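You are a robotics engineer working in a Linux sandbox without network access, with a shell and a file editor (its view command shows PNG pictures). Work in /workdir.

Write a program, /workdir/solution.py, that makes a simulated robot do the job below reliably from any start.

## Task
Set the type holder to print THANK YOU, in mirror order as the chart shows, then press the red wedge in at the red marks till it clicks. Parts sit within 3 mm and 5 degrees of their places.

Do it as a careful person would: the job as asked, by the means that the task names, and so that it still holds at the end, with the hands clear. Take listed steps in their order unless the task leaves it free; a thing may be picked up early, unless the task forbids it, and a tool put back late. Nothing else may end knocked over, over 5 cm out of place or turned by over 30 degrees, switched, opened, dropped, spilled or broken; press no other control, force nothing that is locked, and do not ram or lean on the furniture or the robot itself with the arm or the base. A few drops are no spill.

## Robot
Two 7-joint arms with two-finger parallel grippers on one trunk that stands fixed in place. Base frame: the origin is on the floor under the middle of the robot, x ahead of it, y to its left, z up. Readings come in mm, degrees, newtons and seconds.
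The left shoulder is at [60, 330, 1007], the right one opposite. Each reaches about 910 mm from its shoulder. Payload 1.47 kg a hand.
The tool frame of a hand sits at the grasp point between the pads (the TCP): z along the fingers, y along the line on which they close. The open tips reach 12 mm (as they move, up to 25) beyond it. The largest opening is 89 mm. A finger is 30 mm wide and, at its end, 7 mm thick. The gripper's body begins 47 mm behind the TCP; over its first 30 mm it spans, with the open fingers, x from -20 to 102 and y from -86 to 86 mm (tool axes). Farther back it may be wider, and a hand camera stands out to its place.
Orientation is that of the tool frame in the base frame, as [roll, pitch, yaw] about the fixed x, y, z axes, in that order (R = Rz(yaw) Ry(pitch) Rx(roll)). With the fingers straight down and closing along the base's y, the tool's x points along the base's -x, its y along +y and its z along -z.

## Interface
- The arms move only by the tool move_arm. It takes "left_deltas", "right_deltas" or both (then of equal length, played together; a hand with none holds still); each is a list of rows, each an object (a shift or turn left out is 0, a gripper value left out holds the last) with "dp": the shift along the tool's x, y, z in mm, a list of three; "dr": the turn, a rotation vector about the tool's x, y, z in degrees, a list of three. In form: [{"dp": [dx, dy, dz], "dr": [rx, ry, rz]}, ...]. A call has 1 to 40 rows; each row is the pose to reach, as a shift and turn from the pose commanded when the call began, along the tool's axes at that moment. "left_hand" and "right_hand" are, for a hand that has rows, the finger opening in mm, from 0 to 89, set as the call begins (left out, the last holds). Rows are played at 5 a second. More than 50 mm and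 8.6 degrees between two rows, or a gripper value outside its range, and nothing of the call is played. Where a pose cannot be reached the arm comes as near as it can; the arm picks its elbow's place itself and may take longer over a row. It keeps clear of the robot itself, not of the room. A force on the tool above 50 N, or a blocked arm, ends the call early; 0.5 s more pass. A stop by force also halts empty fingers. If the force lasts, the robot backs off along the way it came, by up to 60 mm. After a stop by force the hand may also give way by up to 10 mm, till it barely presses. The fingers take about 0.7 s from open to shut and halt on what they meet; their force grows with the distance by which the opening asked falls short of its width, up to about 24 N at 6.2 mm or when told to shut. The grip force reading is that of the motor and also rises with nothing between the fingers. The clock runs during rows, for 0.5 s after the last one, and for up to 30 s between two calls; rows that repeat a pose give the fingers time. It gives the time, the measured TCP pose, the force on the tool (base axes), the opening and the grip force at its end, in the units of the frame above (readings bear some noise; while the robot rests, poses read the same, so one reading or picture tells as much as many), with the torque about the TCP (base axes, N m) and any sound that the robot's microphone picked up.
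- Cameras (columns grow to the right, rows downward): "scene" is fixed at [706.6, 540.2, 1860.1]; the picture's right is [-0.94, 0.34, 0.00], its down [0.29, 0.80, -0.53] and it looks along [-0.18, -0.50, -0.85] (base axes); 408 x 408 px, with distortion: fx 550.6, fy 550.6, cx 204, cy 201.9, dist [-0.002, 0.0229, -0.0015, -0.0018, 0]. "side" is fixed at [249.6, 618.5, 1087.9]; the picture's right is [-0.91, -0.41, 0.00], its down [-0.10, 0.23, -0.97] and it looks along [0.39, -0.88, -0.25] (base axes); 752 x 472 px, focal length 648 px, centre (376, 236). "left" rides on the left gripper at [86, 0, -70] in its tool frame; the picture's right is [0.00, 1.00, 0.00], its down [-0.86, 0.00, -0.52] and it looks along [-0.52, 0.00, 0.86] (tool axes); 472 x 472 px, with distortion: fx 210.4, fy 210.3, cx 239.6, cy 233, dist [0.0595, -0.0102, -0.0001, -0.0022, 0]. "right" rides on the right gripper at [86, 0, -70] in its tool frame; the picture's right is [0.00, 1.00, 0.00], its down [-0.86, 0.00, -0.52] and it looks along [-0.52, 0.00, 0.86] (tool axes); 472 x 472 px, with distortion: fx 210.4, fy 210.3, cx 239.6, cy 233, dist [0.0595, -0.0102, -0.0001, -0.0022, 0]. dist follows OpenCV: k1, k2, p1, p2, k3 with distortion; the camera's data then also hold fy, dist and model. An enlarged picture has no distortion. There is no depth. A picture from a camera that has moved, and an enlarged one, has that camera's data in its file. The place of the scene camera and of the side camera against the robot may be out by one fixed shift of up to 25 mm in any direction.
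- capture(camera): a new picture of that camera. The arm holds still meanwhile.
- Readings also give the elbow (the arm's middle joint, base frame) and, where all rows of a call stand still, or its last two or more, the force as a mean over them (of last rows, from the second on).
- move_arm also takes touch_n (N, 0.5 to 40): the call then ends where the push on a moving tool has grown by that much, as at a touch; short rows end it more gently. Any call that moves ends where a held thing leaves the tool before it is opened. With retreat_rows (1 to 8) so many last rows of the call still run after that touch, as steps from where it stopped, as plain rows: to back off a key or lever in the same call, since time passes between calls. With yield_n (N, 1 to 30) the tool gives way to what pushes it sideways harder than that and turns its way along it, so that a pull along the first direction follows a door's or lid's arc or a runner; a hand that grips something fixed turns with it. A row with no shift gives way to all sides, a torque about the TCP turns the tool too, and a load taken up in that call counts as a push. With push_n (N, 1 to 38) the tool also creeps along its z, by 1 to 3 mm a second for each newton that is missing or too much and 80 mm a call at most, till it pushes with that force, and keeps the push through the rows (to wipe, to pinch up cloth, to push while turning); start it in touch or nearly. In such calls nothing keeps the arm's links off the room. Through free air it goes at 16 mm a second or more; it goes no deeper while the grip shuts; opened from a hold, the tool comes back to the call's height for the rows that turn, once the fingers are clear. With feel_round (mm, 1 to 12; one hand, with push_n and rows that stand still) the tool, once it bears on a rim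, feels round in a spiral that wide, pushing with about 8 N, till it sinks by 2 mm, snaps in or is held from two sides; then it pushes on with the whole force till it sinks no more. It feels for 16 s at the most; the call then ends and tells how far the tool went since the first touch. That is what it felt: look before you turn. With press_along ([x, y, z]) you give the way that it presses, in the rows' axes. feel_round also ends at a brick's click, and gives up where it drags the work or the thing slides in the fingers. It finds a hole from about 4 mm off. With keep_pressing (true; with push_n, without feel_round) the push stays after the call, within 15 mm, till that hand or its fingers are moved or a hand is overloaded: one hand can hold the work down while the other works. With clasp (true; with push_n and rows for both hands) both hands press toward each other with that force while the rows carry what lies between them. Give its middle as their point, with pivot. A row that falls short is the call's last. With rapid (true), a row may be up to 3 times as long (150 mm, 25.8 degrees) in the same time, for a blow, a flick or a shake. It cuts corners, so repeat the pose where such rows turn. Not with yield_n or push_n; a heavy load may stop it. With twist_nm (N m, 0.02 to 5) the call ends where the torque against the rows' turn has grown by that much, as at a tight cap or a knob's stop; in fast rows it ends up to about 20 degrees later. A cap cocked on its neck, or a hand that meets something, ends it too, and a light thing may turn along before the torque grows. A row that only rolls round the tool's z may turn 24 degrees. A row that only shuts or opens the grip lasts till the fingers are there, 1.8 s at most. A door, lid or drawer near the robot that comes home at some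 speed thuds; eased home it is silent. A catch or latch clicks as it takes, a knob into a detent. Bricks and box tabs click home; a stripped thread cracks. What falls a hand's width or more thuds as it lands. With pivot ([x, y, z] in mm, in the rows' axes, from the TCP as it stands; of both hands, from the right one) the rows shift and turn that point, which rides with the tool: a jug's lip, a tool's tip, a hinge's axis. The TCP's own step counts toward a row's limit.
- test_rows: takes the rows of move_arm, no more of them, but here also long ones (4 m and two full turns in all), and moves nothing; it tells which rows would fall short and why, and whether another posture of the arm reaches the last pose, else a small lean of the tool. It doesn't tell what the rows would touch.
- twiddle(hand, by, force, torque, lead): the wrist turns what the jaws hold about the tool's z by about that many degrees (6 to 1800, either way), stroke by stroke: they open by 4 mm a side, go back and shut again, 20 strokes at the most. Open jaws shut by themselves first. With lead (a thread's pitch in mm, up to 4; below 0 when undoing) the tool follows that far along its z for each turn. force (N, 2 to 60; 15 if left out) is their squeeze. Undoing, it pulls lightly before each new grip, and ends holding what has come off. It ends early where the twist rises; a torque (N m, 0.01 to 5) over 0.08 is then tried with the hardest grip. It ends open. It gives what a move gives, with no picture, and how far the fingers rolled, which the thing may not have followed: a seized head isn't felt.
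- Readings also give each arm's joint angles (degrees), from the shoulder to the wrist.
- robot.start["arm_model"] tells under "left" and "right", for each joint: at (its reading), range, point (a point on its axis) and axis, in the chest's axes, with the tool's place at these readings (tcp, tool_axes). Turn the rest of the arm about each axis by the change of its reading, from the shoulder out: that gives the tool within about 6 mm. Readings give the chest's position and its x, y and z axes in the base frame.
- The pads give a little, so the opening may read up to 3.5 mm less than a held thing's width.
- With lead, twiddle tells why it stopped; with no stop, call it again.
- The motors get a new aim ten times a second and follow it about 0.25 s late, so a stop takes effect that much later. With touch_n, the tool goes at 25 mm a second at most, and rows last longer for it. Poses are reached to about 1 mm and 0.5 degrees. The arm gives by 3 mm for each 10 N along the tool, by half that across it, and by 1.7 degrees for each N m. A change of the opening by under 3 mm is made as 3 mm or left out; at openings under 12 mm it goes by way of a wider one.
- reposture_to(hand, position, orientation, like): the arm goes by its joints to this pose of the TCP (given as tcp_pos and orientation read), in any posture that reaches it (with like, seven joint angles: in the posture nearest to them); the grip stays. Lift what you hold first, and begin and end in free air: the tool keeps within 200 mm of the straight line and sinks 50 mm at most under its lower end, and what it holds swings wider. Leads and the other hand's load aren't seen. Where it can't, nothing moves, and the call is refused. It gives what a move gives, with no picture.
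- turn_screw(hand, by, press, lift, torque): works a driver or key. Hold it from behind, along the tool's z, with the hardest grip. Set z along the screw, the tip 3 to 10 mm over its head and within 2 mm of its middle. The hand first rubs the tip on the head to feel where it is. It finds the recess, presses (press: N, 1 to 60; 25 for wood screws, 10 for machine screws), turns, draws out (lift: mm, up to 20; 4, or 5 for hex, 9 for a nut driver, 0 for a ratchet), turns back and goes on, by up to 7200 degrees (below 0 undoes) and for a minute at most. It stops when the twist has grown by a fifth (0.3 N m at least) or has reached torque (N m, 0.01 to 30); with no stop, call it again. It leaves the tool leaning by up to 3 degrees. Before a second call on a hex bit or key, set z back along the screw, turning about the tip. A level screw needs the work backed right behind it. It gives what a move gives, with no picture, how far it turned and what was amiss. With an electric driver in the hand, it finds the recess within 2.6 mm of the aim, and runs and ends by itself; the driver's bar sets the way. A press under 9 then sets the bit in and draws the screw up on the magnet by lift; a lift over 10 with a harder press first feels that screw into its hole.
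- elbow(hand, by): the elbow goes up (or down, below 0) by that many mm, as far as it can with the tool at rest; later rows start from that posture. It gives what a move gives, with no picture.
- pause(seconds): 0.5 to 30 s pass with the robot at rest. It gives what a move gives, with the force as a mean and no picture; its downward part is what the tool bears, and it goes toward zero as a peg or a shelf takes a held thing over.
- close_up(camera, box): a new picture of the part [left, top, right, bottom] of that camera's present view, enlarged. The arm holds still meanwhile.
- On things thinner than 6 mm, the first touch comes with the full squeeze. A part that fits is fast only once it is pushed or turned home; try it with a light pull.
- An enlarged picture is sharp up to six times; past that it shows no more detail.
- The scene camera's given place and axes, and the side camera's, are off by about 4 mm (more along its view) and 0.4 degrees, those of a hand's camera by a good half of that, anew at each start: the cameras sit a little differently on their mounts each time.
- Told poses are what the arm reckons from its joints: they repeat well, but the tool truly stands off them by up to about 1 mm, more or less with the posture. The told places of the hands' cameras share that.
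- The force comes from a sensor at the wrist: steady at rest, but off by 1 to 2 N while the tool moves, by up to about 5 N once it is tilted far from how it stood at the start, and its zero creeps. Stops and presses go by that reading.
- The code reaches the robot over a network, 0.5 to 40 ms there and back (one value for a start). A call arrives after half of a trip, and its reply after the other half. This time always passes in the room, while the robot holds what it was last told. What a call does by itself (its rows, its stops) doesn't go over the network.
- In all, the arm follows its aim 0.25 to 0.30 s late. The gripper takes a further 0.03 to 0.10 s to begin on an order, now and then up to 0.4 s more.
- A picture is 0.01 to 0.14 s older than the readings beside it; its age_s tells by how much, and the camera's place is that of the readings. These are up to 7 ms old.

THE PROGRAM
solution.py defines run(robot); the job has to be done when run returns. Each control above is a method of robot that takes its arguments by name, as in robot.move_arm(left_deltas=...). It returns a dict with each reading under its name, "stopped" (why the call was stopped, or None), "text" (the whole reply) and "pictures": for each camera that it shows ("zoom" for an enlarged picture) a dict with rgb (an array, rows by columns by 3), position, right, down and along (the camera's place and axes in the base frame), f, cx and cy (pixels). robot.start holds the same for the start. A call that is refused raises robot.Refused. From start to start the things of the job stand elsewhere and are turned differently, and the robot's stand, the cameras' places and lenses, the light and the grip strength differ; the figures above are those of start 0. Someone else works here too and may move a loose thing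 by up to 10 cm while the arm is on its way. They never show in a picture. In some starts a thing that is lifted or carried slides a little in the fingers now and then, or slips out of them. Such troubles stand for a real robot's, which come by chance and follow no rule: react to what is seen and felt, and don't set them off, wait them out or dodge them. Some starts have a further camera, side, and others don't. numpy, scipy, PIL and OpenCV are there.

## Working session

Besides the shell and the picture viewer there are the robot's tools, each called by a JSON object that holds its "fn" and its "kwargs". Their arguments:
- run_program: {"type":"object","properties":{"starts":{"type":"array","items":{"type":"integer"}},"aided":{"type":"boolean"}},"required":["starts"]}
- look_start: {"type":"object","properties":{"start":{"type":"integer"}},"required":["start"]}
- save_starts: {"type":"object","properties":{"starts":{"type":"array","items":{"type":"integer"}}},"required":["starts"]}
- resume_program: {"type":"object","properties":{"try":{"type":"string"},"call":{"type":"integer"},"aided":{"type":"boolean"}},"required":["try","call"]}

Start 0 reads:
time: 0.0
left_tcp_pos: [449.2, 111.3, 1043.3]
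left_orientation: [180.0, 0.0, 180.0]
left_contact_force: [0.0, 0.0, 0.0]
left_moment: [0.0, 0.0, 0.0]
left_grip_width: 88.8
left_grip_force: 0.0
left_joint angles: [29.5, -6.4, -0.2, 111.4, 0.0, 75.0, -150.6]
left_elbow: [77.1, 321.1, 1304.2]
right_tcp_pos: [422.2, -188.5, 1012.9]
right_orientation: [-180.0, 0.0, -180.0]
right_contact_force: [0.0, 0.0, 0.0]
right_moment: [0.0, 0.0, 0.0]
right_grip_width: 88.8
right_grip_force: 0.0
right_joint angles: [42.3, -18.0, -18.5, 126.7, -6.0, 70.6, -153.4]
right_elbow: [39.1, -371.8, 1301.0]
chest position: [0.0, 0.2, 1007.2]
chest axes: [[1.0, 0.0, 0.0], [0.0, 1.0, 0.0], [0.0, 0.0, 1.0]]
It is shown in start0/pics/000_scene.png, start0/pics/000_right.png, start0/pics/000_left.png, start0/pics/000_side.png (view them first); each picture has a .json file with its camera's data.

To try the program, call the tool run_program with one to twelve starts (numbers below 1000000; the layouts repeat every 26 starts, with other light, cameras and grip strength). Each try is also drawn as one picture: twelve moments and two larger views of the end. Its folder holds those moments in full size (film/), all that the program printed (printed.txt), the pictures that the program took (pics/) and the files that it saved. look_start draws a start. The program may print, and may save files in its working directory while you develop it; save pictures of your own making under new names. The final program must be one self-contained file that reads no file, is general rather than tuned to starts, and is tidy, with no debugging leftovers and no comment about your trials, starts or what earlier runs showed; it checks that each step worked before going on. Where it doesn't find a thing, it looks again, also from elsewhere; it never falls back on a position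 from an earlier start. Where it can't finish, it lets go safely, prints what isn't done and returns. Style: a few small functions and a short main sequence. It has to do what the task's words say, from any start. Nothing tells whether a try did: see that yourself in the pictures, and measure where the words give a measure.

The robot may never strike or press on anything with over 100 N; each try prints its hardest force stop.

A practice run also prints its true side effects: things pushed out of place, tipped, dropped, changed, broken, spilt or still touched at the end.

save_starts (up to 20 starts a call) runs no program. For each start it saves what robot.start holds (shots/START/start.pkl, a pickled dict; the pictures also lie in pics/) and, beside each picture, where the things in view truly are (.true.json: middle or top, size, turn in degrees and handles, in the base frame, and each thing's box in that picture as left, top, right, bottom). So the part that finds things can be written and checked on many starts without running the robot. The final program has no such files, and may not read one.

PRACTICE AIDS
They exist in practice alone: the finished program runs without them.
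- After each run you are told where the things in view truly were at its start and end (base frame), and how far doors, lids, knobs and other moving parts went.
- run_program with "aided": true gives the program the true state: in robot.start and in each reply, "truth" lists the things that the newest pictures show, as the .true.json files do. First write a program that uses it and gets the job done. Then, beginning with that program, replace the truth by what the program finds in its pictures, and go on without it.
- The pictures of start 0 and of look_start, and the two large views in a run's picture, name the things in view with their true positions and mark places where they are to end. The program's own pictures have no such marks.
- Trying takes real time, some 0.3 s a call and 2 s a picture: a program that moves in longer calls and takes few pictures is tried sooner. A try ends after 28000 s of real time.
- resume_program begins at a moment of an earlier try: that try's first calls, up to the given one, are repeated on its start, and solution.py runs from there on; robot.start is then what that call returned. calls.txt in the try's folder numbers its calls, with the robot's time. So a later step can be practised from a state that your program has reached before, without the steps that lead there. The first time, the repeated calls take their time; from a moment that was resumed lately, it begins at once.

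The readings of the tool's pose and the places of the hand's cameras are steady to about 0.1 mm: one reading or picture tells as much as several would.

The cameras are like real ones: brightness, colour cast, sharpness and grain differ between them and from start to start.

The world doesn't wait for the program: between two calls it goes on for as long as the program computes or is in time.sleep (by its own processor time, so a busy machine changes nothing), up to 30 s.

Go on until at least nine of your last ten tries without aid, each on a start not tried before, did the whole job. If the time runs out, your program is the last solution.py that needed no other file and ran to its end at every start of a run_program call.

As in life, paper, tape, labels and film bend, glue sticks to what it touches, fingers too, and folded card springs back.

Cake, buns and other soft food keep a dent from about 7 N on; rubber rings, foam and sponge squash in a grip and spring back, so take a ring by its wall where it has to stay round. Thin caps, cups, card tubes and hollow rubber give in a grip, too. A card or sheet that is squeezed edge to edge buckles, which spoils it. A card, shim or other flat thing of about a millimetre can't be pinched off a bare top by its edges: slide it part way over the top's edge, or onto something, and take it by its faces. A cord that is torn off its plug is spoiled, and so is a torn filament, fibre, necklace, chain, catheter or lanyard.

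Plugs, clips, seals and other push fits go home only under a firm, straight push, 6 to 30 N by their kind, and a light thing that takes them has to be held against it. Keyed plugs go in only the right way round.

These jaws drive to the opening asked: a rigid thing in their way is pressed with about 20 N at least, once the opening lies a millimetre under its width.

```bash
cd /workdir; ls -laR . | head -50; for f in start0/pics/*.json; do echo $f; cat $f; echo; done
```

```text
.:
total 16
drwxr-xr-x  4 agent agent 4096 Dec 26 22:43 .
drwxr-xr-x 22 root  root  4096 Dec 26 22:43 ..
drwxr-xr-x  2 agent agent 4096 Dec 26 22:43 pics
drwxr-xr-x  3 agent agent 4096 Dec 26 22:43 start0

./pics:
total 8
drwxr-xr-x 2 agent agent 4096 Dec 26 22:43 .
drwxr-xr-x 4 agent agent 4096 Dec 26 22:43 ..

./start0:
total 12
drwxr-xr-x 3 agent agent 4096 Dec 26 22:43 .
drwxr-xr-x 4 agent agent 4096 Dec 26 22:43 ..
drwxr-xr-x 2 agent agent 4096 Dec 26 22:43 pics

./start0/pics:
total 1308
drwxr-xr-x 2 agent agent   4096 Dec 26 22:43 .
drwxr-xr-x 3 agent agent   4096 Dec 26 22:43 ..
-rw-r--r-- 1 agent agent    274 Jan  1  1970 000_left.json
-rw-r--r-- 1 agent agent 309346 Jan  1  1970 000_left.png
-rw-r--r-- 1 agent agent    272 Jan  1  1970 000_right.json
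-rw-r--r-- 1 agent agent 256206 Jan  1  1970 000_right.png
-rw-r--r-- 1 agent agent    275 Jan  1  1970 000_scene.json
-rw-r--r-- 1 agent agent 299335 Jan  1  1970 000_scene.png
-rw-r--r-- 1 agent agent    197 Jan  1  1970 000_side.json
-rw-r--r-- 1 agent agent 440074 Jan  1  1970 000_side.png
start0/pics/000_left.json
{"position": [362.5, 111.7, 1114.5], "right": [-0.0001, 1.0, 0.0006], "down": [0.8558, -0.0003, 0.5173], "along": [0.5173, 0.0006, -0.8558], "f": 210.4, "cx": 239.6, "cy": 233.0, "fy": 210.3, "dist": [0.0595, -0.0102, -0.0001, -0.0022, 0], "model": "radial", "age_s": 0.096}
start0/pics/000_right.json
{"position": [336.9, -188.4, 1083.4], "right": [-0.0003, 1.0, 0.0009], "down": [0.856, -0.0002, 0.5169], "along": [0.5169, 0.001, -0.856], "f": 210.4, "cx": 239.6, "cy": 233.0, "fy": 210.3, "dist": [0.0595, -0.0102, -0.0001, -0.0022, 0], "model": "radial", "age_s": 0.095}
start0/pics/000_scene.json
{"position": [706.6, 540.2, 1860.1], "right": [-0.9411, 0.3381, 0.0], "down": [0.2868, 0.7982, -0.5297], "along": [-0.1791, -0.4985, -0.8482], "f": 550.6, "cx": 204.0, "cy": 201.9, "fy": 550.6, "dist": [-0.002, 0.0229, -0.0015, -0.0018, 0], "model": "radial", "age_s": 0.083}
start0/pics/000_side.json
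{"position": [249.6, 618.5, 1087.9], "right": [-0.9137, -0.4063, 0.0], "down": [-0.1021, 0.2297, -0.9679], "along": [0.3932, -0.8844, -0.2514], "f": 648.4, "cx": 376.0, "cy": 236.0, "age_s": 0.075}
```

View /workdir/start0/pics/000_scene.png

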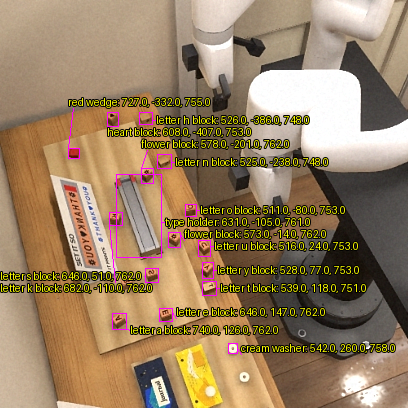

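View /workdir/start0/pics/000_right.png

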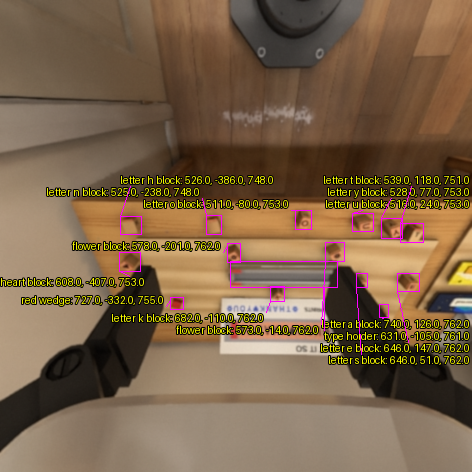

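View /workdir/start0/pics/000_left.png

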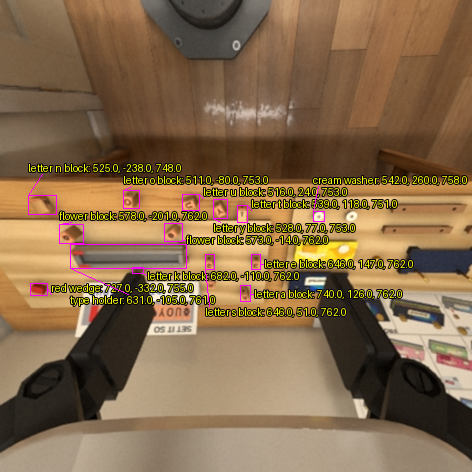

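View /workdir/start0/pics/000_side.png

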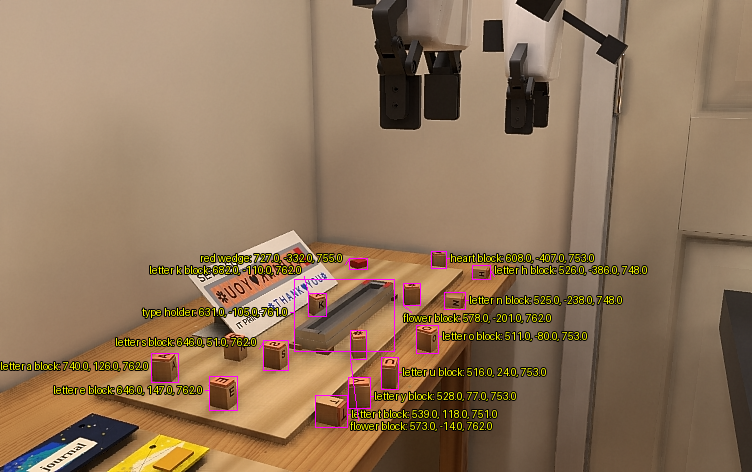

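{"fn": "save_starts", "kwargs": {"starts": [0,1,2,3,4,5,6,7,8,9,10,11,12]}}

```text
shots/0: start.pkl, pics/000_scene.true.json, pics/000_right.true.json, pics/000_left.true.json, pics/000_side.true.json
shots/1: start.pkl, pics/000_scene.true.json, pics/000_right.true.json, pics/000_left.true.json, pics/000_side.true.json
shots/2: start.pkl, pics/000_scene.true.json, pics/000_right.true.json, pics/000_left.true.json, pics/000_side.true.json
shots/3: start.pkl, pics/000_scene.true.json, pics/000_right.true.json, pics/000_left.true.json, pics/000_side.true.json
shots/4: start.pkl, pics/000_scene.true.json, pics/000_right.true.json, pics/000_left.true.json, pics/000_side.true.json
shots/5: start.pkl, pics/000_scene.true.json, pics/000_right.true.json, pics/000_left.true.json, pics/000_side.true.json
shots/6: start.pkl, pics/000_scene.true.json, pics/000_right.true.json, pics/000_left.true.json, pics/000_side.true.json
shots/7: start.pkl, pics/000_scene.true.json, pics/000_right.true.json, pics/000_left.true.json, pics/000_side.true.json
shots/8: start.pkl, pics/000_scene.true.json, pics/000_right.true.json, pics/000_left.true.json, pics/000_side.true.json
shots/9: start.pkl, pics/000_scene.true.json, pics/000_right.true.json, pics/000_left.true.json, pics/000_side.true.json
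shots/10: start.pkl, pics/000_scene.true.json, pics/000_right.true.json, pics/000_left.true.json, pics/000_side.true.json
shots/11: start.pkl, pics/000_scene.true.json, pics/000_right.true.json, pics/000_left.true.json, pics/000_side.true.json
shots/12: start.pkl, pics/000_scene.true.json, pics/000_right.true.json, pics/000_left.true.json, pics/000_side.true.json
```

```bash
cd /workdir; nproc; free -g; python3 -c "
import numpy, scipy, cv2, PIL, sys; print(sys.version, numpy.__version__, scipy.__version__, cv2.__version__, PIL.__version__)"; pip list 2>/dev/null
```

```text
2
               total        used        free      shared  buff/cache   available
Mem:               3           0           3           0           0           3
Swap:              0           0           0
3.13.15 (main, Aug  5 2026, 12:25:43) [GCC 15.3.0] 2.3.5 1.16.1 4.12.0 12.3.0
```

{"fn": "save_starts", "kwargs": {"starts": [13,14,15,16,17,18,19,20,21,22,23,24,25]}}

```text
shots/13: start.pkl, pics/000_scene.true.json, pics/000_right.true.json, pics/000_left.true.json, pics/000_side.true.json
shots/14: start.pkl, pics/000_scene.true.json, pics/000_right.true.json, pics/000_left.true.json, pics/000_side.true.json
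shots/15: start.pkl, pics/000_scene.true.json, pics/000_right.true.json, pics/000_left.true.json, pics/000_side.true.json
shots/16: start.pkl, pics/000_scene.true.json, pics/000_right.true.json, pics/000_left.true.json, pics/000_side.true.json
shots/17: start.pkl, pics/000_scene.true.json, pics/000_right.true.json, pics/000_left.true.json, pics/000_side.true.json
shots/18: start.pkl, pics/000_scene.true.json, pics/000_right.true.json, pics/000_left.true.json, pics/000_side.true.json
shots/19: start.pkl, pics/000_scene.true.json, pics/000_right.true.json, pics/000_left.true.json, pics/000_side.true.json
shots/20: start.pkl, pics/000_scene.true.json, pics/000_right.true.json, pics/000_left.true.json, pics/000_side.true.json
shots/21: start.pkl, pics/000_scene.true.json, pics/000_right.true.json, pics/000_left.true.json, pics/000_side.true.json
shots/22: start.pkl, pics/000_scene.true.json, pics/000_right.true.json, pics/000_left.true.json, pics/000_side.true.json
shots/23: start.pkl, pics/000_scene.true.json, pics/000_right.true.json, pics/000_left.true.json, pics/000_side.true.json
shots/24: start.pkl, pics/000_scene.true.json, pics/000_right.true.json, pics/000_left.true.json, pics/000_side.true.json
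shots/25: start.pkl, pics/000_scene.true.json, pics/000_right.true.json, pics/000_left.true.json, pics/000_side.true.json
```

```bash
cd /workdir; ls shots/0 shots/0/pics; cat shots/0/pics/000_scene.true.json; python3 -c "
import pickle
s=pickle.load(open('shots/0/start.pkl','rb'))
for k,v in s.items():
    if k=='pictures':
        for c,p in v.items(): print(c,{a:(b if a!='rgb' else b.shape) for a,b in p.items()})
    else: print(k,':',v)
"
```

```text
shots/0:
pics
start.pkl

shots/0/pics:
000_left.json
000_left.png
000_left.true.json
000_right.json
000_right.png
000_right.true.json
000_scene.json
000_scene.png
000_scene.true.json
000_side.json
000_side.png
000_side.true.json
{"time_s": 0.0, "things": [{"name": "flower block", "centre": [578.0, -201.0, 762.0], "size": [16.0, 22.0, 27.0], "yaw": -60.0, "tilt": 0, "foot_top_z": [749.0, 776.0], "box": [141, 168, 153, 183]}, {"name": "letter u block", "centre": [516.0, 24.0, 753.0], "size": [16.0, 22.0, 27.0], "yaw": 15.0, "tilt": 0, "foot_top_z": [740.0, 767.0], "box": [198, 240, 210, 256]}, {"name": "letter o block", "centre": [511.0, -80.0, 753.0], "size": [16.0, 22.0, 27.0], "yaw": -102.0, "tilt": 0, "foot_top_z": [740.0, 767.0], "box": [185, 204, 196, 216]}, {"name": "letter y block", "centre": [528.0, 77.0, 753.0], "size": [16.0, 22.0, 27.0], "yaw": -62.0, "tilt": 0, "foot_top_z": [740.0, 767.0], "box": [202, 262, 213, 278]}, {"name": "heart block", "centre": [608.0, -407.0, 753.0], "size": [16.0, 22.0, 27.0], "yaw": 126.0, "tilt": 0, "foot_top_z": [740.0, 767.0], "box": [107, 112, 118, 126]}, {"name": "letter k block", "centre": [682.0, -110.0, 762.0], "size": [16.0, 22.0, 27.0], "yaw": -119.0, "tilt": 0, "foot_top_z": [749.0, 776.0], "box": [109, 212, 122, 225]}, {"name": "letter n block", "centre": [525.0, -238.0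, 748.0], "size": [16.0, 22.0, 27.0], "yaw": -54.0, "tilt": 90, "foot_top_z": [740.0, 756.0], "box": [157, 154, 171, 168]}, {"name": "letter a block", "centre": [740.0, 126.0, 762.0], "size": [16.0, 22.0, 27.0], "yaw": -72.0, "tilt": 0, "foot_top_z": [749.0, 776.0], "box": [112, 313, 126, 329]}, {"name": "letter h block", "centre": [526.0, -386.0, 748.0], "size": [16.0, 22.0, 27.0], "yaw": 4.0, "tilt": 90, "foot_top_z": [740.0, 756.0], "box": [139, 112, 152, 124]}, {"name": "letter t block", "centre": [539.0, 118.0, 751.0], "size": [16.0, 22.0, 27.0], "yaw": 89.0, "tilt": 90, "foot_top_z": [740.0, 762.0], "box": [202, 281, 216, 295]}, {"name": "flower block", "centre": [573.0, -14.0, 762.0], "size": [16.0, 22.0, 27.0], "yaw": -145.0, "tilt": 0, "foot_top_z": [749.0, 776.0], "box": [168, 232, 180, 247]}, {"name": "red wedge", "centre": [727.0, -332.0, 755.0], "size": [12.0, 22.0, 24.0], "yaw": -24.0, "tilt": 90, "foot_top_z": [749.0, 761.0], "box": [68, 148, 79, 158]}, {"name": "cream washer", "centre": [542.0, 260.0, 758.0], "size": [19.0, 19.0, 3.0], "yaw": -90.0, "tilt": 0, "foot_top_z": [757.0, 760.0], "box": [228, 343, 237, 353]}, {"name": "type holder", "centre": [631.0, -105.0, 761.0], "size": [208.0, 44.0, 24.0], "yaw": -90.0, "tilt": 0, "foot_top_z": [749.0, 773.0], "box": [116, 174, 161, 257]}, {"name": "letter e block", "centre": [646.0, 147.0, 762.0], "size": [16.0, 22.0, 27.0], "yaw": -90.0, "tilt": 0, "foot_top_z": [749.0, 776.0], "box": [159, 308, 172, 321]}, {"name": "letter s block", "centre": [646.0, 51.0, 762.0], "size": [16.0, 22.0, 27.0], "yaw": -90.0, "tilt": 0, "foot_top_z": [749.0, 776.0], "box": [145, 268, 158, 282]}]}stopped : None
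text : time: 0.0
left_tcp_pos: [449.2, 111.3, 1043.3]
left_orientation: [180.0, 0.0, 180.0]
left_contact_force: [0.0, 0.0, 0.0]
left_moment: [0.0, 0.0, 0.0]
left_grip_width: 88.8
left_grip_force: 0.0
left_joint angles: [29.5, -6.4, -0.2, 111.4, 0.0, 75.0, -150.6]
left_elbow: [77.1, 321.1, 1304.2]
right_tcp_pos: [422.2, -188.5, 1012.9]
right_orientation: [-180.0, 0.0, -180.0]
right_contact_force: [0.0, 0.0, 0.0]
right_moment: [0.0, 0.0, 0.0]
right_grip_width: 88.8
right_grip_force: 0.0
right_joint angles: [42.3, -18.0, -18.5, 126.7, -6.0, 70.6, -153.4]
right_elbow: [39.1, -371.8, 1301.0]
chest position: [0.0, 0.2, 1007.2]
chest axes: [[1.0, 0.0, 0.0], [0.0, 1.0, 0.0], [0.0, 0.0, 1.0]]
time : 0.0
left_tcp_pos : [449.2, 111.3, 1043.3]
left_orientation : [180.0, 0.0, 180.0]
left_contact_force : [0.0, 0.0, 0.0]
left_moment : [0.0, 0.0, 0.0]
left_grip_width : 88.8
left_grip_force : 0.0
left_joint angles : [29.5, -6.4, -0.2, 111.4, 0.0, 75.0, -150.6]
left_elbow : [77.1, 321.1, 1304.2]
right_tcp_pos : [422.2, -188.5, 1012.9]
right_orientation : [-180.0, 0.0, -180.0]
right_contact_force : [0.0, 0.0, 0.0]
right_moment : [0.0, 0.0, 0.0]
right_grip_width : 88.8
right_grip_force : 0.0
right_joint angles : [42.3, -18.0, -18.5, 126.7, -6.0, 70.6, -153.4]
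right_elbow : [39.1, -371.8, 1301.0]
chest position : [0.0, 0.2, 1007.2]
chest axes : [[1.0, 0.0, 0.0], [0.0, 1.0, 0.0], [0.0, 0.0, 1.0]]
scene {'position': array([ 706.6,  540.2, 1860.1]), 'right': array([-0.9411,  0.3381,  0.    ]), 'down': array([ 0.2868,  0.7982, -0.5297]), 'along': array([-0.1791, -0.4985, -0.8482]), 'f': 550.6, 'cx': 204.0, 'cy': 201.9, 'fy': 550.6, 'dist': array([-0.002 ,  0.0229, -0.0015, -0.0018,  0.    ]), 'model': 'radial', 'age_s': 0.083, 'rgb': (408, 408, 3)}
right {'position': array([ 336.9, -188.4, 1083.4]), 'right': array([-3.e-04,  1.e+00,  9.e-04]), 'down': array([ 8.560e-01, -2.000e-04,  5.169e-01]), 'along': array([ 0.5169,  0.001 , -0.856 ]), 'f': 210.4, 'cx': 239.6, 'cy': 233.0, 'fy': 210.3, 'dist': array([ 0.0595, -0.0102, -0.0001, -0.0022,  0.    ]), 'model': 'radial', 'age_s': 0.095, 'rgb': (472, 472, 3)}
left {'position': array([ 362.5,  111.7, 1114.5]), 'right': array([-1.e-04,  1.e+00,  6.e-04]), 'down': array([ 8.558e-01, -3.000e-04,  5.173e-01]), 'along': array([ 5.173e-01,  6.000e-04, -8.558e-01]), 'f': 210.4, 'cx': 239.6, 'cy': 233.0, 'fy': 210.3, 'dist': array([ 0.0595, -0.0102, -0.0001, -0.0022,  0.    ]), 'model': 'radial', 'age_s': 0.096, 'rgb': (472, 472, 3)}
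side {'position': array([ 249.6,  618.5, 1087.9]), 'right': array([-0.9137, -0.4063,  0.    ]), 'down': array([-0.1021,  0.2297, -0.9679]), 'along': array([ 0.3932, -0.8844, -0.2514]), 'f': 648.4, 'cx': 376.0, 'cy': 236.0, 'age_s': 0.075, 'rgb': (472, 752, 3)}
arm_model : {'left': {'at': [29.55, -6.39, -0.2, 111.41, -0.02, 74.98, -150.65], 'range': [[-175.0, 175.0], [-116.0, 118.0], [-175.0, 175.0], [-3.0, 181.0], [-175.0, 175.0], [-95.0, 178.0], [-175.0, 175.0]], 'point': [[60.0, 330.0, 0.0], [60.0, 330.0, 0.0], [31.6, 346.1, 291.2], [77.1, 320.5, 297.0], [382.9, 148.5, 283.1], [382.9, 148.5, 283.1], [449.2, 111.2, 186.2]], 'axis': [[0.0, 0.0, -1.0], [0.4932, 0.8699, 0.0], [0.0968, -0.0549, -0.9938], [0.4902, 0.8716, -0.0004], [-0.8418, 0.4735, 0.2591], [0.4902, 0.8716, -0.0001], [-0.0001, 0.0002, 1.0]], 'slides': [False, False, False, False, False, False, False], 'tcp': [449.2, 111.2, 36.4], 'tool_axes': [[-1.0, 0.0001, -0.0001], [0.0001, 1.0, -0.0002], [0.0001, -0.0002, -1.0]]}, 'right': {'at': [42.29, -18.03, -18.52, 126.67, -5.97, 70.6, -153.41], 'range': [[-175.0, 175.0], [-116.0, 118.0], [-175.0, 175.0], [-3.0, 181.0], [-175.0, 175.0], [-95.0, 178.0], [-175.0, 175.0]], 'point': [[60.0, -330.0, 0.0], [60.0, -330.0, 0.0], [-7.1, -391.0, 278.6], [39.1, -371.5, 294.0], [354.5, -222.6, 252.8], [354.5, -222.6, 252.8], [422.4, -188.5, 155.8]], 'axis': [[0.0, 0.0, 1.0], [-0.6728, 0.7398, 0.0], [-0.229, -0.2083, 0.9509], [-0.4145, 0.9047, 0.0983], [0.8432, 0.4225, -0.3325], [-0.4479, 0.8941, 0.0002], [-0.0004, 0.0, -1.0]], 'slides': [False, False, False, False, False, False, False], 'tcp': [422.3, -188.5, 6.0], 'tool_axes': [[-1.0, -0.0002, 0.0004], [-0.0002, 1.0, 0.0], [-0.0004, 0.0, -1.0]]}}
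```

```bash
cd /workdir; mkdir -p dev v; cat > dev/summ.py <<'E'
import json,glob,pickle,sys
for s in range(26):
    T={}
    for f in glob.glob(f'shots/{s}/pics/*.true.json'):
        for t in json.load(open(f))['things']:
            T[(t['name'],tuple(t['centre']))]=t
    st=pickle.load(open(f'shots/{s}/start.pkl','rb'))
    print('== start',s,list(st['pictures']),st['left_tcp_pos'],st['right_tcp_pos'],st['chest position'], st['left_orientation'])
    for k in sorted(T):
        t=T[k]
        print('   ',t['name'],t['centre'],t['size'],t['yaw'],t['tilt'],t['foot_top_z'], {a:b for a,b in t.items() if a not in('name','centre','size','yaw','tilt','foot_top_z','box')} or '')
E
python3 dev/summ.py > v/summ.txt; head -150 v/summ.txt
```

```text
== start 0 ['scene', 'right', 'left', 'side'] [449.2, 111.3, 1043.3] [422.2, -188.5, 1012.9] [0.0, 0.2, 1007.2] [180.0, 0.0, 180.0]
    cream washer [542.0, 260.0, 758.0] [19.0, 19.0, 3.0] -90.0 0 [757.0, 760.0] 
    flower block [573.0, -14.0, 762.0] [16.0, 22.0, 27.0] -145.0 0 [749.0, 776.0] 
    flower block [578.0, -201.0, 762.0] [16.0, 22.0, 27.0] -60.0 0 [749.0, 776.0] 
    heart block [608.0, -407.0, 753.0] [16.0, 22.0, 27.0] 126.0 0 [740.0, 767.0] 
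    letter a block [740.0, 126.0, 762.0] [16.0, 22.0, 27.0] -72.0 0 [749.0, 776.0] 
    letter e block [646.0, 147.0, 762.0] [16.0, 22.0, 27.0] -90.0 0 [749.0, 776.0] 
    letter h block [526.0, -386.0, 748.0] [16.0, 22.0, 27.0] 4.0 90 [740.0, 756.0] 
    letter k block [682.0, -110.0, 762.0] [16.0, 22.0, 27.0] -119.0 0 [749.0, 776.0] 
    letter n block [525.0, -238.0, 748.0] [16.0, 22.0, 27.0] -54.0 90 [740.0, 756.0] 
    letter o block [511.0, -80.0, 753.0] [16.0, 22.0, 27.0] -102.0 0 [740.0, 767.0] 
    letter s block [646.0, 51.0, 762.0] [16.0, 22.0, 27.0] -90.0 0 [749.0, 776.0] 
    letter t block [539.0, 118.0, 751.0] [16.0, 22.0, 27.0] 89.0 90 [740.0, 762.0] 
    letter u block [516.0, 24.0, 753.0] [16.0, 22.0, 27.0] 15.0 0 [740.0, 767.0] 
    letter y block [528.0, 77.0, 753.0] [16.0, 22.0, 27.0] -62.0 0 [740.0, 767.0] 
    red wedge [727.0, -332.0, 755.0] [12.0, 22.0, 24.0] -24.0 90 [749.0, 761.0] 
    type holder [631.0, -105.0, 761.0] [208.0, 44.0, 24.0] -90.0 0 [749.0, 773.0] 
== start 1 ['scene', 'right', 'left', 'side'] [390.6, 28.4, 1086.6] [443.7, -357.9, 1005.6] [0.0, -0.0, 1006.9] [-179.9, 0.0, 179.8]
    cream washer [592.0, 210.0, 758.0] [19.0, 19.0, 3.0] -90.0 0 [757.0, 760.0] 
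    flower block [723.0, -408.0, 762.0] [16.0, 22.0, 27.0] -177.0 0 [749.0, 776.0] 
    flower block [753.0, -361.0, 762.0] [16.0, 22.0, 27.0] -141.0 0 [749.0, 776.0] 
    heart block [730.0, -265.0, 762.0] [16.0, 22.0, 27.0] -43.0 0 [749.0, 776.0] 
    letter a block [629.0, -73.0, 762.0] [16.0, 22.0, 27.0] 26.0 0 [749.0, 776.0] 
    letter h block [593.0, -492.0, 753.0] [16.0, 22.0, 27.0] -105.0 0 [740.0, 767.0] 
    letter k block [728.0, -60.0, 762.0] [16.0, 22.0, 27.0] 106.0 0 [749.0, 776.0] 
    letter n block [630.0, -109.0, 762.0] [16.0, 22.0, 27.0] 92.0 0 [749.0, 776.0] 
    letter o block [798.0, -428.0, 762.0] [16.0, 22.0, 27.0] 168.0 0 [749.0, 776.0] 
    letter s block [696.0, 1.0, 762.0] [16.0, 22.0, 27.0] -90.0 0 [749.0, 776.0] 
    letter t block [583.0, -160.0, 753.0] [16.0, 22.0, 27.0] 7.0 0 [740.0, 767.0] 
    letter u block [568.0, -42.0, 753.0] [16.0, 22.0, 27.0] 12.0 0 [740.0, 767.0] 
    letter y block [571.0, 55.0, 753.0] [16.0, 22.0, 27.0] -87.0 0 [740.0, 767.0] 
    red wedge [546.0, -300.0, 746.0] [12.0, 22.0, 24.0] 146.0 90 [740.0, 752.0] 
    type board [726.0, -155.0, 747.0] [560.0, 240.0, 15.0] -90.0 0 [740.0, 755.0] 
    type holder [681.0, -155.0, 761.0] [208.0, 44.0, 24.0] -90.0 0 [749.0, 773.0] 
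== start 2 ['scene', 'right', 'left', 'side'] [483.0, 84.7, 1047.3] [396.0, -239.4, 1069.9] [0.0, 0.2, 1006.9] [180.0, 0.0, -180.0]
    cream washer [542.0, 260.0, 758.0] [19.0, 19.0, 3.0] -90.0 0 [757.0, 760.0] 
    flower block [574.0, -166.0, 762.0] [16.0, 22.0, 27.0] 102.0 0 [749.0, 776.0] 
    flower block [739.0, -308.0, 762.0] [16.0, 22.0, 27.0] -8.0 0 [749.0, 776.0] 
    heart block [614.0, -270.0, 762.0] [16.0, 22.0, 27.0] -167.0 0 [749.0, 776.0] 
    letter a block [525.0, 100.0, 753.0] [16.0, 22.0, 27.0] 100.0 0 [740.0, 767.0] 
    letter e block [646.0, 147.0, 762.0] [16.0, 22.0, 27.0] -90.0 0 [749.0, 776.0] 
    letter h block [528.0, -177.0, 753.0] [16.0, 22.0, 27.0] 8.0 0 [740.0, 767.0] 
    letter k block [526.0, 12.0, 751.0] [16.0, 22.0, 27.0] -81.0 90 [740.0, 762.0] 
    letter n block [766.0, -426.0, 753.0] [16.0, 22.0, 27.0] -10.0 0 [740.0, 767.0] 
    letter o block [674.0, -276.0, 762.0] [16.0, 22.0, 27.0] 59.0 0 [749.0, 776.0] 
    letter r block [701.0, 51.0, 762.0] [16.0, 22.0, 27.0] -90.0 0 [749.0, 776.0] 
    letter s block [646.0, 51.0, 762.0] [16.0, 22.0, 27.0] -90.0 0 [749.0, 776.0] 
    letter t block [521.0, -72.0, 753.0] [16.0, 22.0, 27.0] -111.0 0 [740.0, 767.0] 
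    letter u block [683.0, 124.0, 762.0] [16.0, 22.0, 27.0] -161.0 0 [749.0, 776.0] 
    letter y block [661.0, 87.0, 762.0] [16.0, 22.0, 27.0] 92.0 0 [749.0, 776.0] 
    red wedge [681.0, -161.0, 755.0] [12.0, 22.0, 24.0] -19.0 90 [749.0, 761.0] 
== start 3 ['scene', 'right', 'left', 'side'] [456.4, 74.6, 1025.3] [453.4, -452.5, 1005.7] [-0.0, 0.0, 1007.1] [-180.0, 0.0, 180.0]
    cream washer [542.0, 210.0, 758.0] [19.0, 19.0, 3.0] -90.0 0 [757.0, 760.0] 
    cream washer [542.0, 270.0, 758.0] [19.0, 19.0, 3.0] -90.0 0 [757.0, 760.0] 
    flower block [641.0, -487.0, 753.0] [16.0, 22.0, 27.0] -166.0 0 [740.0, 767.0] 
    flower block [699.0, -424.0, 762.0] [16.0, 22.0, 27.0] 12.0 0 [749.0, 776.0] 
    heart block [533.0, -307.0, 748.0] [16.0, 22.0, 27.0] -70.0 90 [740.0, 756.0] 
    letter a block [687.0, 81.0, 762.0] [16.0, 22.0, 27.0] -112.0 0 [749.0, 776.0] 
    letter e block [646.0, 97.0, 762.0] [16.0, 22.0, 27.0] -90.0 0 [749.0, 776.0] 
    letter h block [770.0, -365.0, 762.0] [16.0, 22.0, 27.0] -105.0 0 [749.0, 776.0] 
    letter k block [537.0, -161.0, 753.0] [16.0, 22.0, 27.0] -98.0 0 [740.0, 767.0] 
    letter n block [526.0, -425.0, 753.0] [16.0, 22.0, 27.0] 103.0 0 [740.0, 767.0] 
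    letter o block [576.0, -104.0, 762.0] [16.0, 22.0, 27.0] -35.0 0 [749.0, 776.0] 
    letter s block [646.0, 1.0, 762.0] [16.0, 22.0, 27.0] -90.0 0 [749.0, 776.0] 
    letter t block [559.0, 20.0, 762.0] [16.0, 22.0, 27.0] -159.0 0 [749.0, 776.0] 
    letter u block [525.0, 109.0, 753.0] [16.0, 22.0, 27.0] -138.0 0 [740.0, 767.0] 
    letter y block [777.0, 3.0, 762.0] [16.0, 22.0, 27.0] -105.0 0 [749.0, 776.0] 
    red wedge [580.0, -249.0, 755.0] [12.0, 22.0, 24.0] -176.0 90 [749.0, 761.0] 
== start 4 ['scene', 'right', 'left', 'side'] [448.8, 110.7, 1004.9] [387.9, -252.5, 1089.1] [-0.1, -0.2, 1006.9] [-180.0, 0.0, 179.9]
    cream washer [542.0, 260.0, 758.0] [19.0, 19.0, 3.0] -90.0 0 [757.0, 760.0] 
    cream washer [542.0, 320.0, 758.0] [19.0, 19.0, 3.0] -90.0 0 [757.0, 760.0] 
    flower block [523.0, -302.0, 753.0] [16.0, 22.0, 27.0] 12.0 0 [740.0, 767.0] 
    flower block [634.0, -430.0, 753.0] [16.0, 22.0, 27.0] -101.0 0 [740.0, 767.0] 
    heart block [544.0, -437.0, 753.0] [16.0, 22.0, 27.0] -167.0 0 [740.0, 767.0] 
    letter a block [577.0, 84.0, 762.0] [16.0, 22.0, 27.0] -178.0 0 [749.0, 776.0] 
    letter e block [646.0, 147.0, 762.0] [16.0, 22.0, 27.0] -90.0 0 [749.0, 776.0] 
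    letter h block [559.0, -286.0, 762.0] [16.0, 22.0, 27.0] -175.0 0 [749.0, 776.0] 
    letter k block [710.0, 135.0, 762.0] [16.0, 22.0, 27.0] -90.0 0 [749.0, 776.0] 
    letter n block [687.0, -200.0, 762.0] [16.0, 22.0, 27.0] -107.0 0 [749.0, 776.0] 
    letter o block [694.0, -414.0, 753.0] [16.0, 22.0, 27.0] 160.0 0 [740.0, 767.0] 
    letter s block [646.0, 51.0, 762.0] [16.0, 22.0, 27.0] -90.0 0 [749.0, 776.0] 
    letter t block [779.0, 70.0, 762.0] [16.0, 22.0, 27.0] 113.0 0 [749.0, 776.0] 
    letter u block [519.0, -206.0, 753.0] [16.0, 22.0, 27.0] 15.0 0 [740.0, 767.0] 
    letter y block [638.0, 86.0, 762.0] [16.0, 22.0, 27.0] -72.0 0 [749.0, 776.0] 
    red wedge [561.0, -158.0, 755.0] [12.0, 22.0, 24.0] -174.0 90 [749.0, 761.0] 
== start 5 ['scene', 'right', 'left', 'side'] [463.0, -1.8, 1039.1] [433.8, -467.5, 1016.1] [0.1, 0.0, 1007.0] [180.0, 0.0, -180.0]
    cream washer [542.0, 160.0, 758.0] [19.0, 19.0, 3.0] -90.0 0 [757.0, 760.0] 
    cream washer [542.0, 220.0, 758.0] [19.0, 19.0, 3.0] -90.0 0 [757.0, 760.0] 
    flower block [522.0, -97.0, 748.0] [16.0, 22.0, 27.0] 152.0 90 [740.0, 756.0] 
    flower block [576.0, -286.0, 762.0] [16.0, 22.0, 27.0] -19.0 0 [749.0, 776.0] 
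    heart block [530.0, -321.0, 753.0] [16.0, 22.0, 27.0] -105.0 0 [740.0, 767.0] 
    letter a block [520.0, -194.0, 753.0] [16.0, 22.0, 27.0] -95.0 0 [740.0, 767.0] 
    letter e block [646.0, 47.0, 762.0] [16.0, 22.0, 27.0] -90.0 0 [749.0, 776.0] 
    letter h block [680.0, -546.0, 753.0] [16.0, 22.0, 27.0] -17.0 0 [740.0, 767.0] 
    letter k block [786.0, -36.0, 762.0] [16.0, 22.0, 27.0] 68.0 0 [749.0, 776.0] 
    letter n block [612.0, -541.0, 753.0] [16.0, 22.0, 27.0] -73.0 0 [740.0, 767.0] 
    letter o block [674.0, -279.0, 762.0] [16.0, 22.0, 27.0] -179.0 0 [749.0, 776.0] 
    letter s block [646.0, -49.0, 762.0] [16.0, 22.0, 27.0] -90.0 0 [749.0, 776.0] 
    letter t block [515.0, -263.0, 753.0] [16.0, 22.0, 27.0] 145.0 0 [740.0, 767.0] 
    letter u block [573.0, -5.0, 762.0] [16.0, 22.0, 27.0] 178.0 0 [749.0, 776.0] 
    letter y block [504.0, 27.0, 753.0] [16.0, 22.0, 27.0] 44.0 0 [740.0, 767.0] 
    red wedge [522.0, -467.0, 746.0] [12.0, 22.0, 24.0] 36.0 90 [740.0, 752.0] 
== start 6 ['scene', 'right', 'left', 'side'] [517.3, 86.8, 1049.8] [405.4, -223.2, 1075.9] [0.0, -0.2, 1007.1] [180.0, 0.0, 180.0]
    cream washer [592.0, 260.0, 758.0] [19.0, 19.0, 3.0] -90.0 0 [757.0, 760.0] 
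    flower block [675.0, -433.0, 753.0] [16.0, 22.0, 27.0] 43.0 0 [740.0, 767.0] 
    flower block [788.0, -282.0, 762.0] [16.0, 22.0, 27.0] -116.0 0 [749.0, 776.0] 
    heart block [707.0, -314.0, 762.0] [16.0, 22.0, 27.0] -169.0 0 [749.0, 776.0] 
    letter a block [837.0, 120.0, 762.0] [16.0, 22.0, 27.0] -176.0 0 [749.0, 776.0] 
    letter e block [696.0, 147.0, 762.0] [16.0, 22.0, 27.0] -90.0 0 [749.0, 776.0] 
    letter h block [600.0, -416.0, 753.0] [16.0, 22.0, 27.0] -60.0 0 [740.0, 767.0] 
    letter k block [762.0, 198.0, 748.0] [16.0, 22.0, 27.0] -14.0 90 [740.0, 756.0] 
    letter n block [582.0, -303.0, 748.0] [16.0, 22.0, 27.0] -61.0 90 [740.0, 756.0] 
    letter o block [563.0, -164.0, 753.0] [16.0, 22.0, 27.0] -120.0 0 [740.0, 767.0] 
    letter r block [751.0, 51.0, 762.0] [16.0, 22.0, 27.0] -90.0 0 [749.0, 776.0] 
    letter s block [696.0, 51.0, 762.0] [16.0, 22.0, 27.0] -90.0 0 [749.0, 776.0] 
    letter t block [575.0, -1.0, 753.0] [16.0, 22.0, 27.0] -54.0 0 [740.0, 767.0] 
    letter u block [582.0, -100.0, 753.0] [16.0, 22.0, 27.0] -119.0 0 [740.0, 767.0] 
    letter y block [572.0, 151.0, 753.0] [16.0, 22.0, 27.0] 42.0 0 [740.0, 767.0] 
    red wedge [571.0, -208.0, 746.0] [12.0, 22.0, 24.0] -31.0 90 [740.0, 752.0] 
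== start 7 ['scene', 'right', 'left', 'side'] [453.8, 91.7, 1007.4] [489.0, -363.7, 1021.2] [0.1, 0.1, 1007.0] [180.0, 0.0, 179.9]
    cream washer [542.0, 210.0, 758.0] [19.0, 19.0, 3.0] -90.0 0 [757.0, 760.0] 
    cream washer [542.0, 270.0, 758.0] [19.0, 19.0, 3.0] -90.0 0 [757.0, 760.0] 
    flower block [585.0, -433.0, 762.0] [16.0, 22.0, 27.0] 162.0 0 [749.0, 776.0] 
    flower block [720.0, -394.0, 762.0] [16.0, 22.0, 27.0] -16.0 0 [749.0, 776.0] 
    heart block [523.0, -126.0, 753.0] [16.0, 22.0, 27.0] 164.0 0 [740.0, 767.0] 
    letter a block [515.0, 86.0, 753.0] [16.0, 22.0, 27.0] 14.0 0 [740.0, 767.0] 
    letter e block [646.0, 97.0, 762.0] [16.0, 22.0, 27.0] -90.0 0 [749.0, 776.0] 
    letter h block [526.0, -435.0, 753.0] [16.0, 22.0, 27.0] 121.0 0 [740.0, 767.0] 
    letter k block [607.0, 68.0, 762.0] [16.0, 22.0, 27.0] 89.0 0 [749.0, 776.0] 
    letter n block [761.0, -321.0, 762.0] [16.0, 22.0, 27.0] -93.0 0 [749.0, 776.0] 
    letter o block [841.0, -365.0, 753.0] [16.0, 22.0, 27.0] 91.0 0 [740.0, 767.0] 
    letter s block [646.0, 1.0, 762.0] [16.0, 22.0, 27.0] -90.0 0 [749.0, 776.0] 
    letter t block [540.0, 44.0, 753.0] [16.0, 22.0, 27.0] -84.0 0 [740.0, 767.0] 
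    letter u block [526.0, -180.0, 751.0] [16.0, 22.0, 27.0] -120.0 90 [740.0, 762.0] 
    letter y block [765.0, 65.0, 762.0] [16.0, 22.0, 27.0] -34.0 0 [749.0, 776.0] 
    red wedge [731.0, -355.0, 755.0] [12.0, 22.0, 24.0] 135.0 90 [749.0, 761.0] 
== start 8 ['scene', 'right', 'left', 'side'] [382.7, 82.2, 1065.4] [420.0, -194.3, 1011.5] [0.1, -0.0, 1007.0] [-180.0, 0.0, 180.0]
    cream washer [542.0, 260.0, 758.0] [19.0, 19.0, 3.0] -90.0 0 [757.0, 760.0] 
    flower block [714.0, -337.0, 762.0] [16.0, 22.0, 27.0] 72.0 0 [749.0, 776.0] 
    flower block [761.0, -433.0, 753.0] [16.0, 22.0, 27.0] -105.0 0 [740.0, 767.0] 
    heart block [516.0, -362.0, 753.0] [16.0, 22.0, 27.0] 132.0 0 [740.0, 767.0] 
    letter a block [740.0, 85.0, 762.0] [16.0, 22.0, 27.0] 39.0 0 [749.0, 776.0] 
    letter h block [569.0, -227.0, 762.0] [16.0, 22.0, 27.0] -141.0 0 [749.0, 776.0] 
    letter k block [523.0, 98.0, 753.0] [16.0, 22.0, 27.0] 29.0 0 [740.0, 767.0] 
    letter n block [559.0, -62.0, 762.0] [16.0, 22.0, 27.0] 114.0 0 [749.0, 776.0] 
    letter o block [606.0, -347.0, 762.0] [16.0, 22.0, 27.0] -23.0 0 [749.0, 776.0] 
    letter s block [646.0, 51.0, 762.0] [16.0, 22.0, 27.0] -90.0 0 [749.0, 776.0] 
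    letter t block [587.0, 78.0, 762.0] [16.0, 22.0, 27.0] -113.0 0 [749.0, 776.0] 
    letter u block [527.0, 20.0, 748.0] [16.0, 22.0, 27.0] -75.0 90 [740.0, 756.0] 
    letter y block [529.0, 181.0, 753.0] [16.0, 22.0, 27.0] 89.0 0 [740.0, 767.0] 
```

```bash
cd /workdir; cat > dev/mont.py <<'E'
import pickle,cv2,numpy as np,sys
def load(s): return pickle.load(open(f'shots/{s}/start.pkl','rb'))
for g in range(3):
    ims=[]
    for s in range(g*9,min(26,g*9+9)):
        im=load(s)['pictures']['scene']['rgb'][...,::-1].copy()
        im=cv2.resize(im,(560,560),interpolation=cv2.INTER_CUBIC)
        cv2.putText(im,str(s),(5,25),0,0.9,(0,255,0),2); ims.append(im)
    while len(ims)<9: ims.append(ims[0]*0)
    cv2.imwrite(f'v/scene{g}.png',np.vstack([np.hstack(ims[i:i+3]) for i in (0,3,6)]))
E
python3 dev/mont.py
```

```text
(no output)
```

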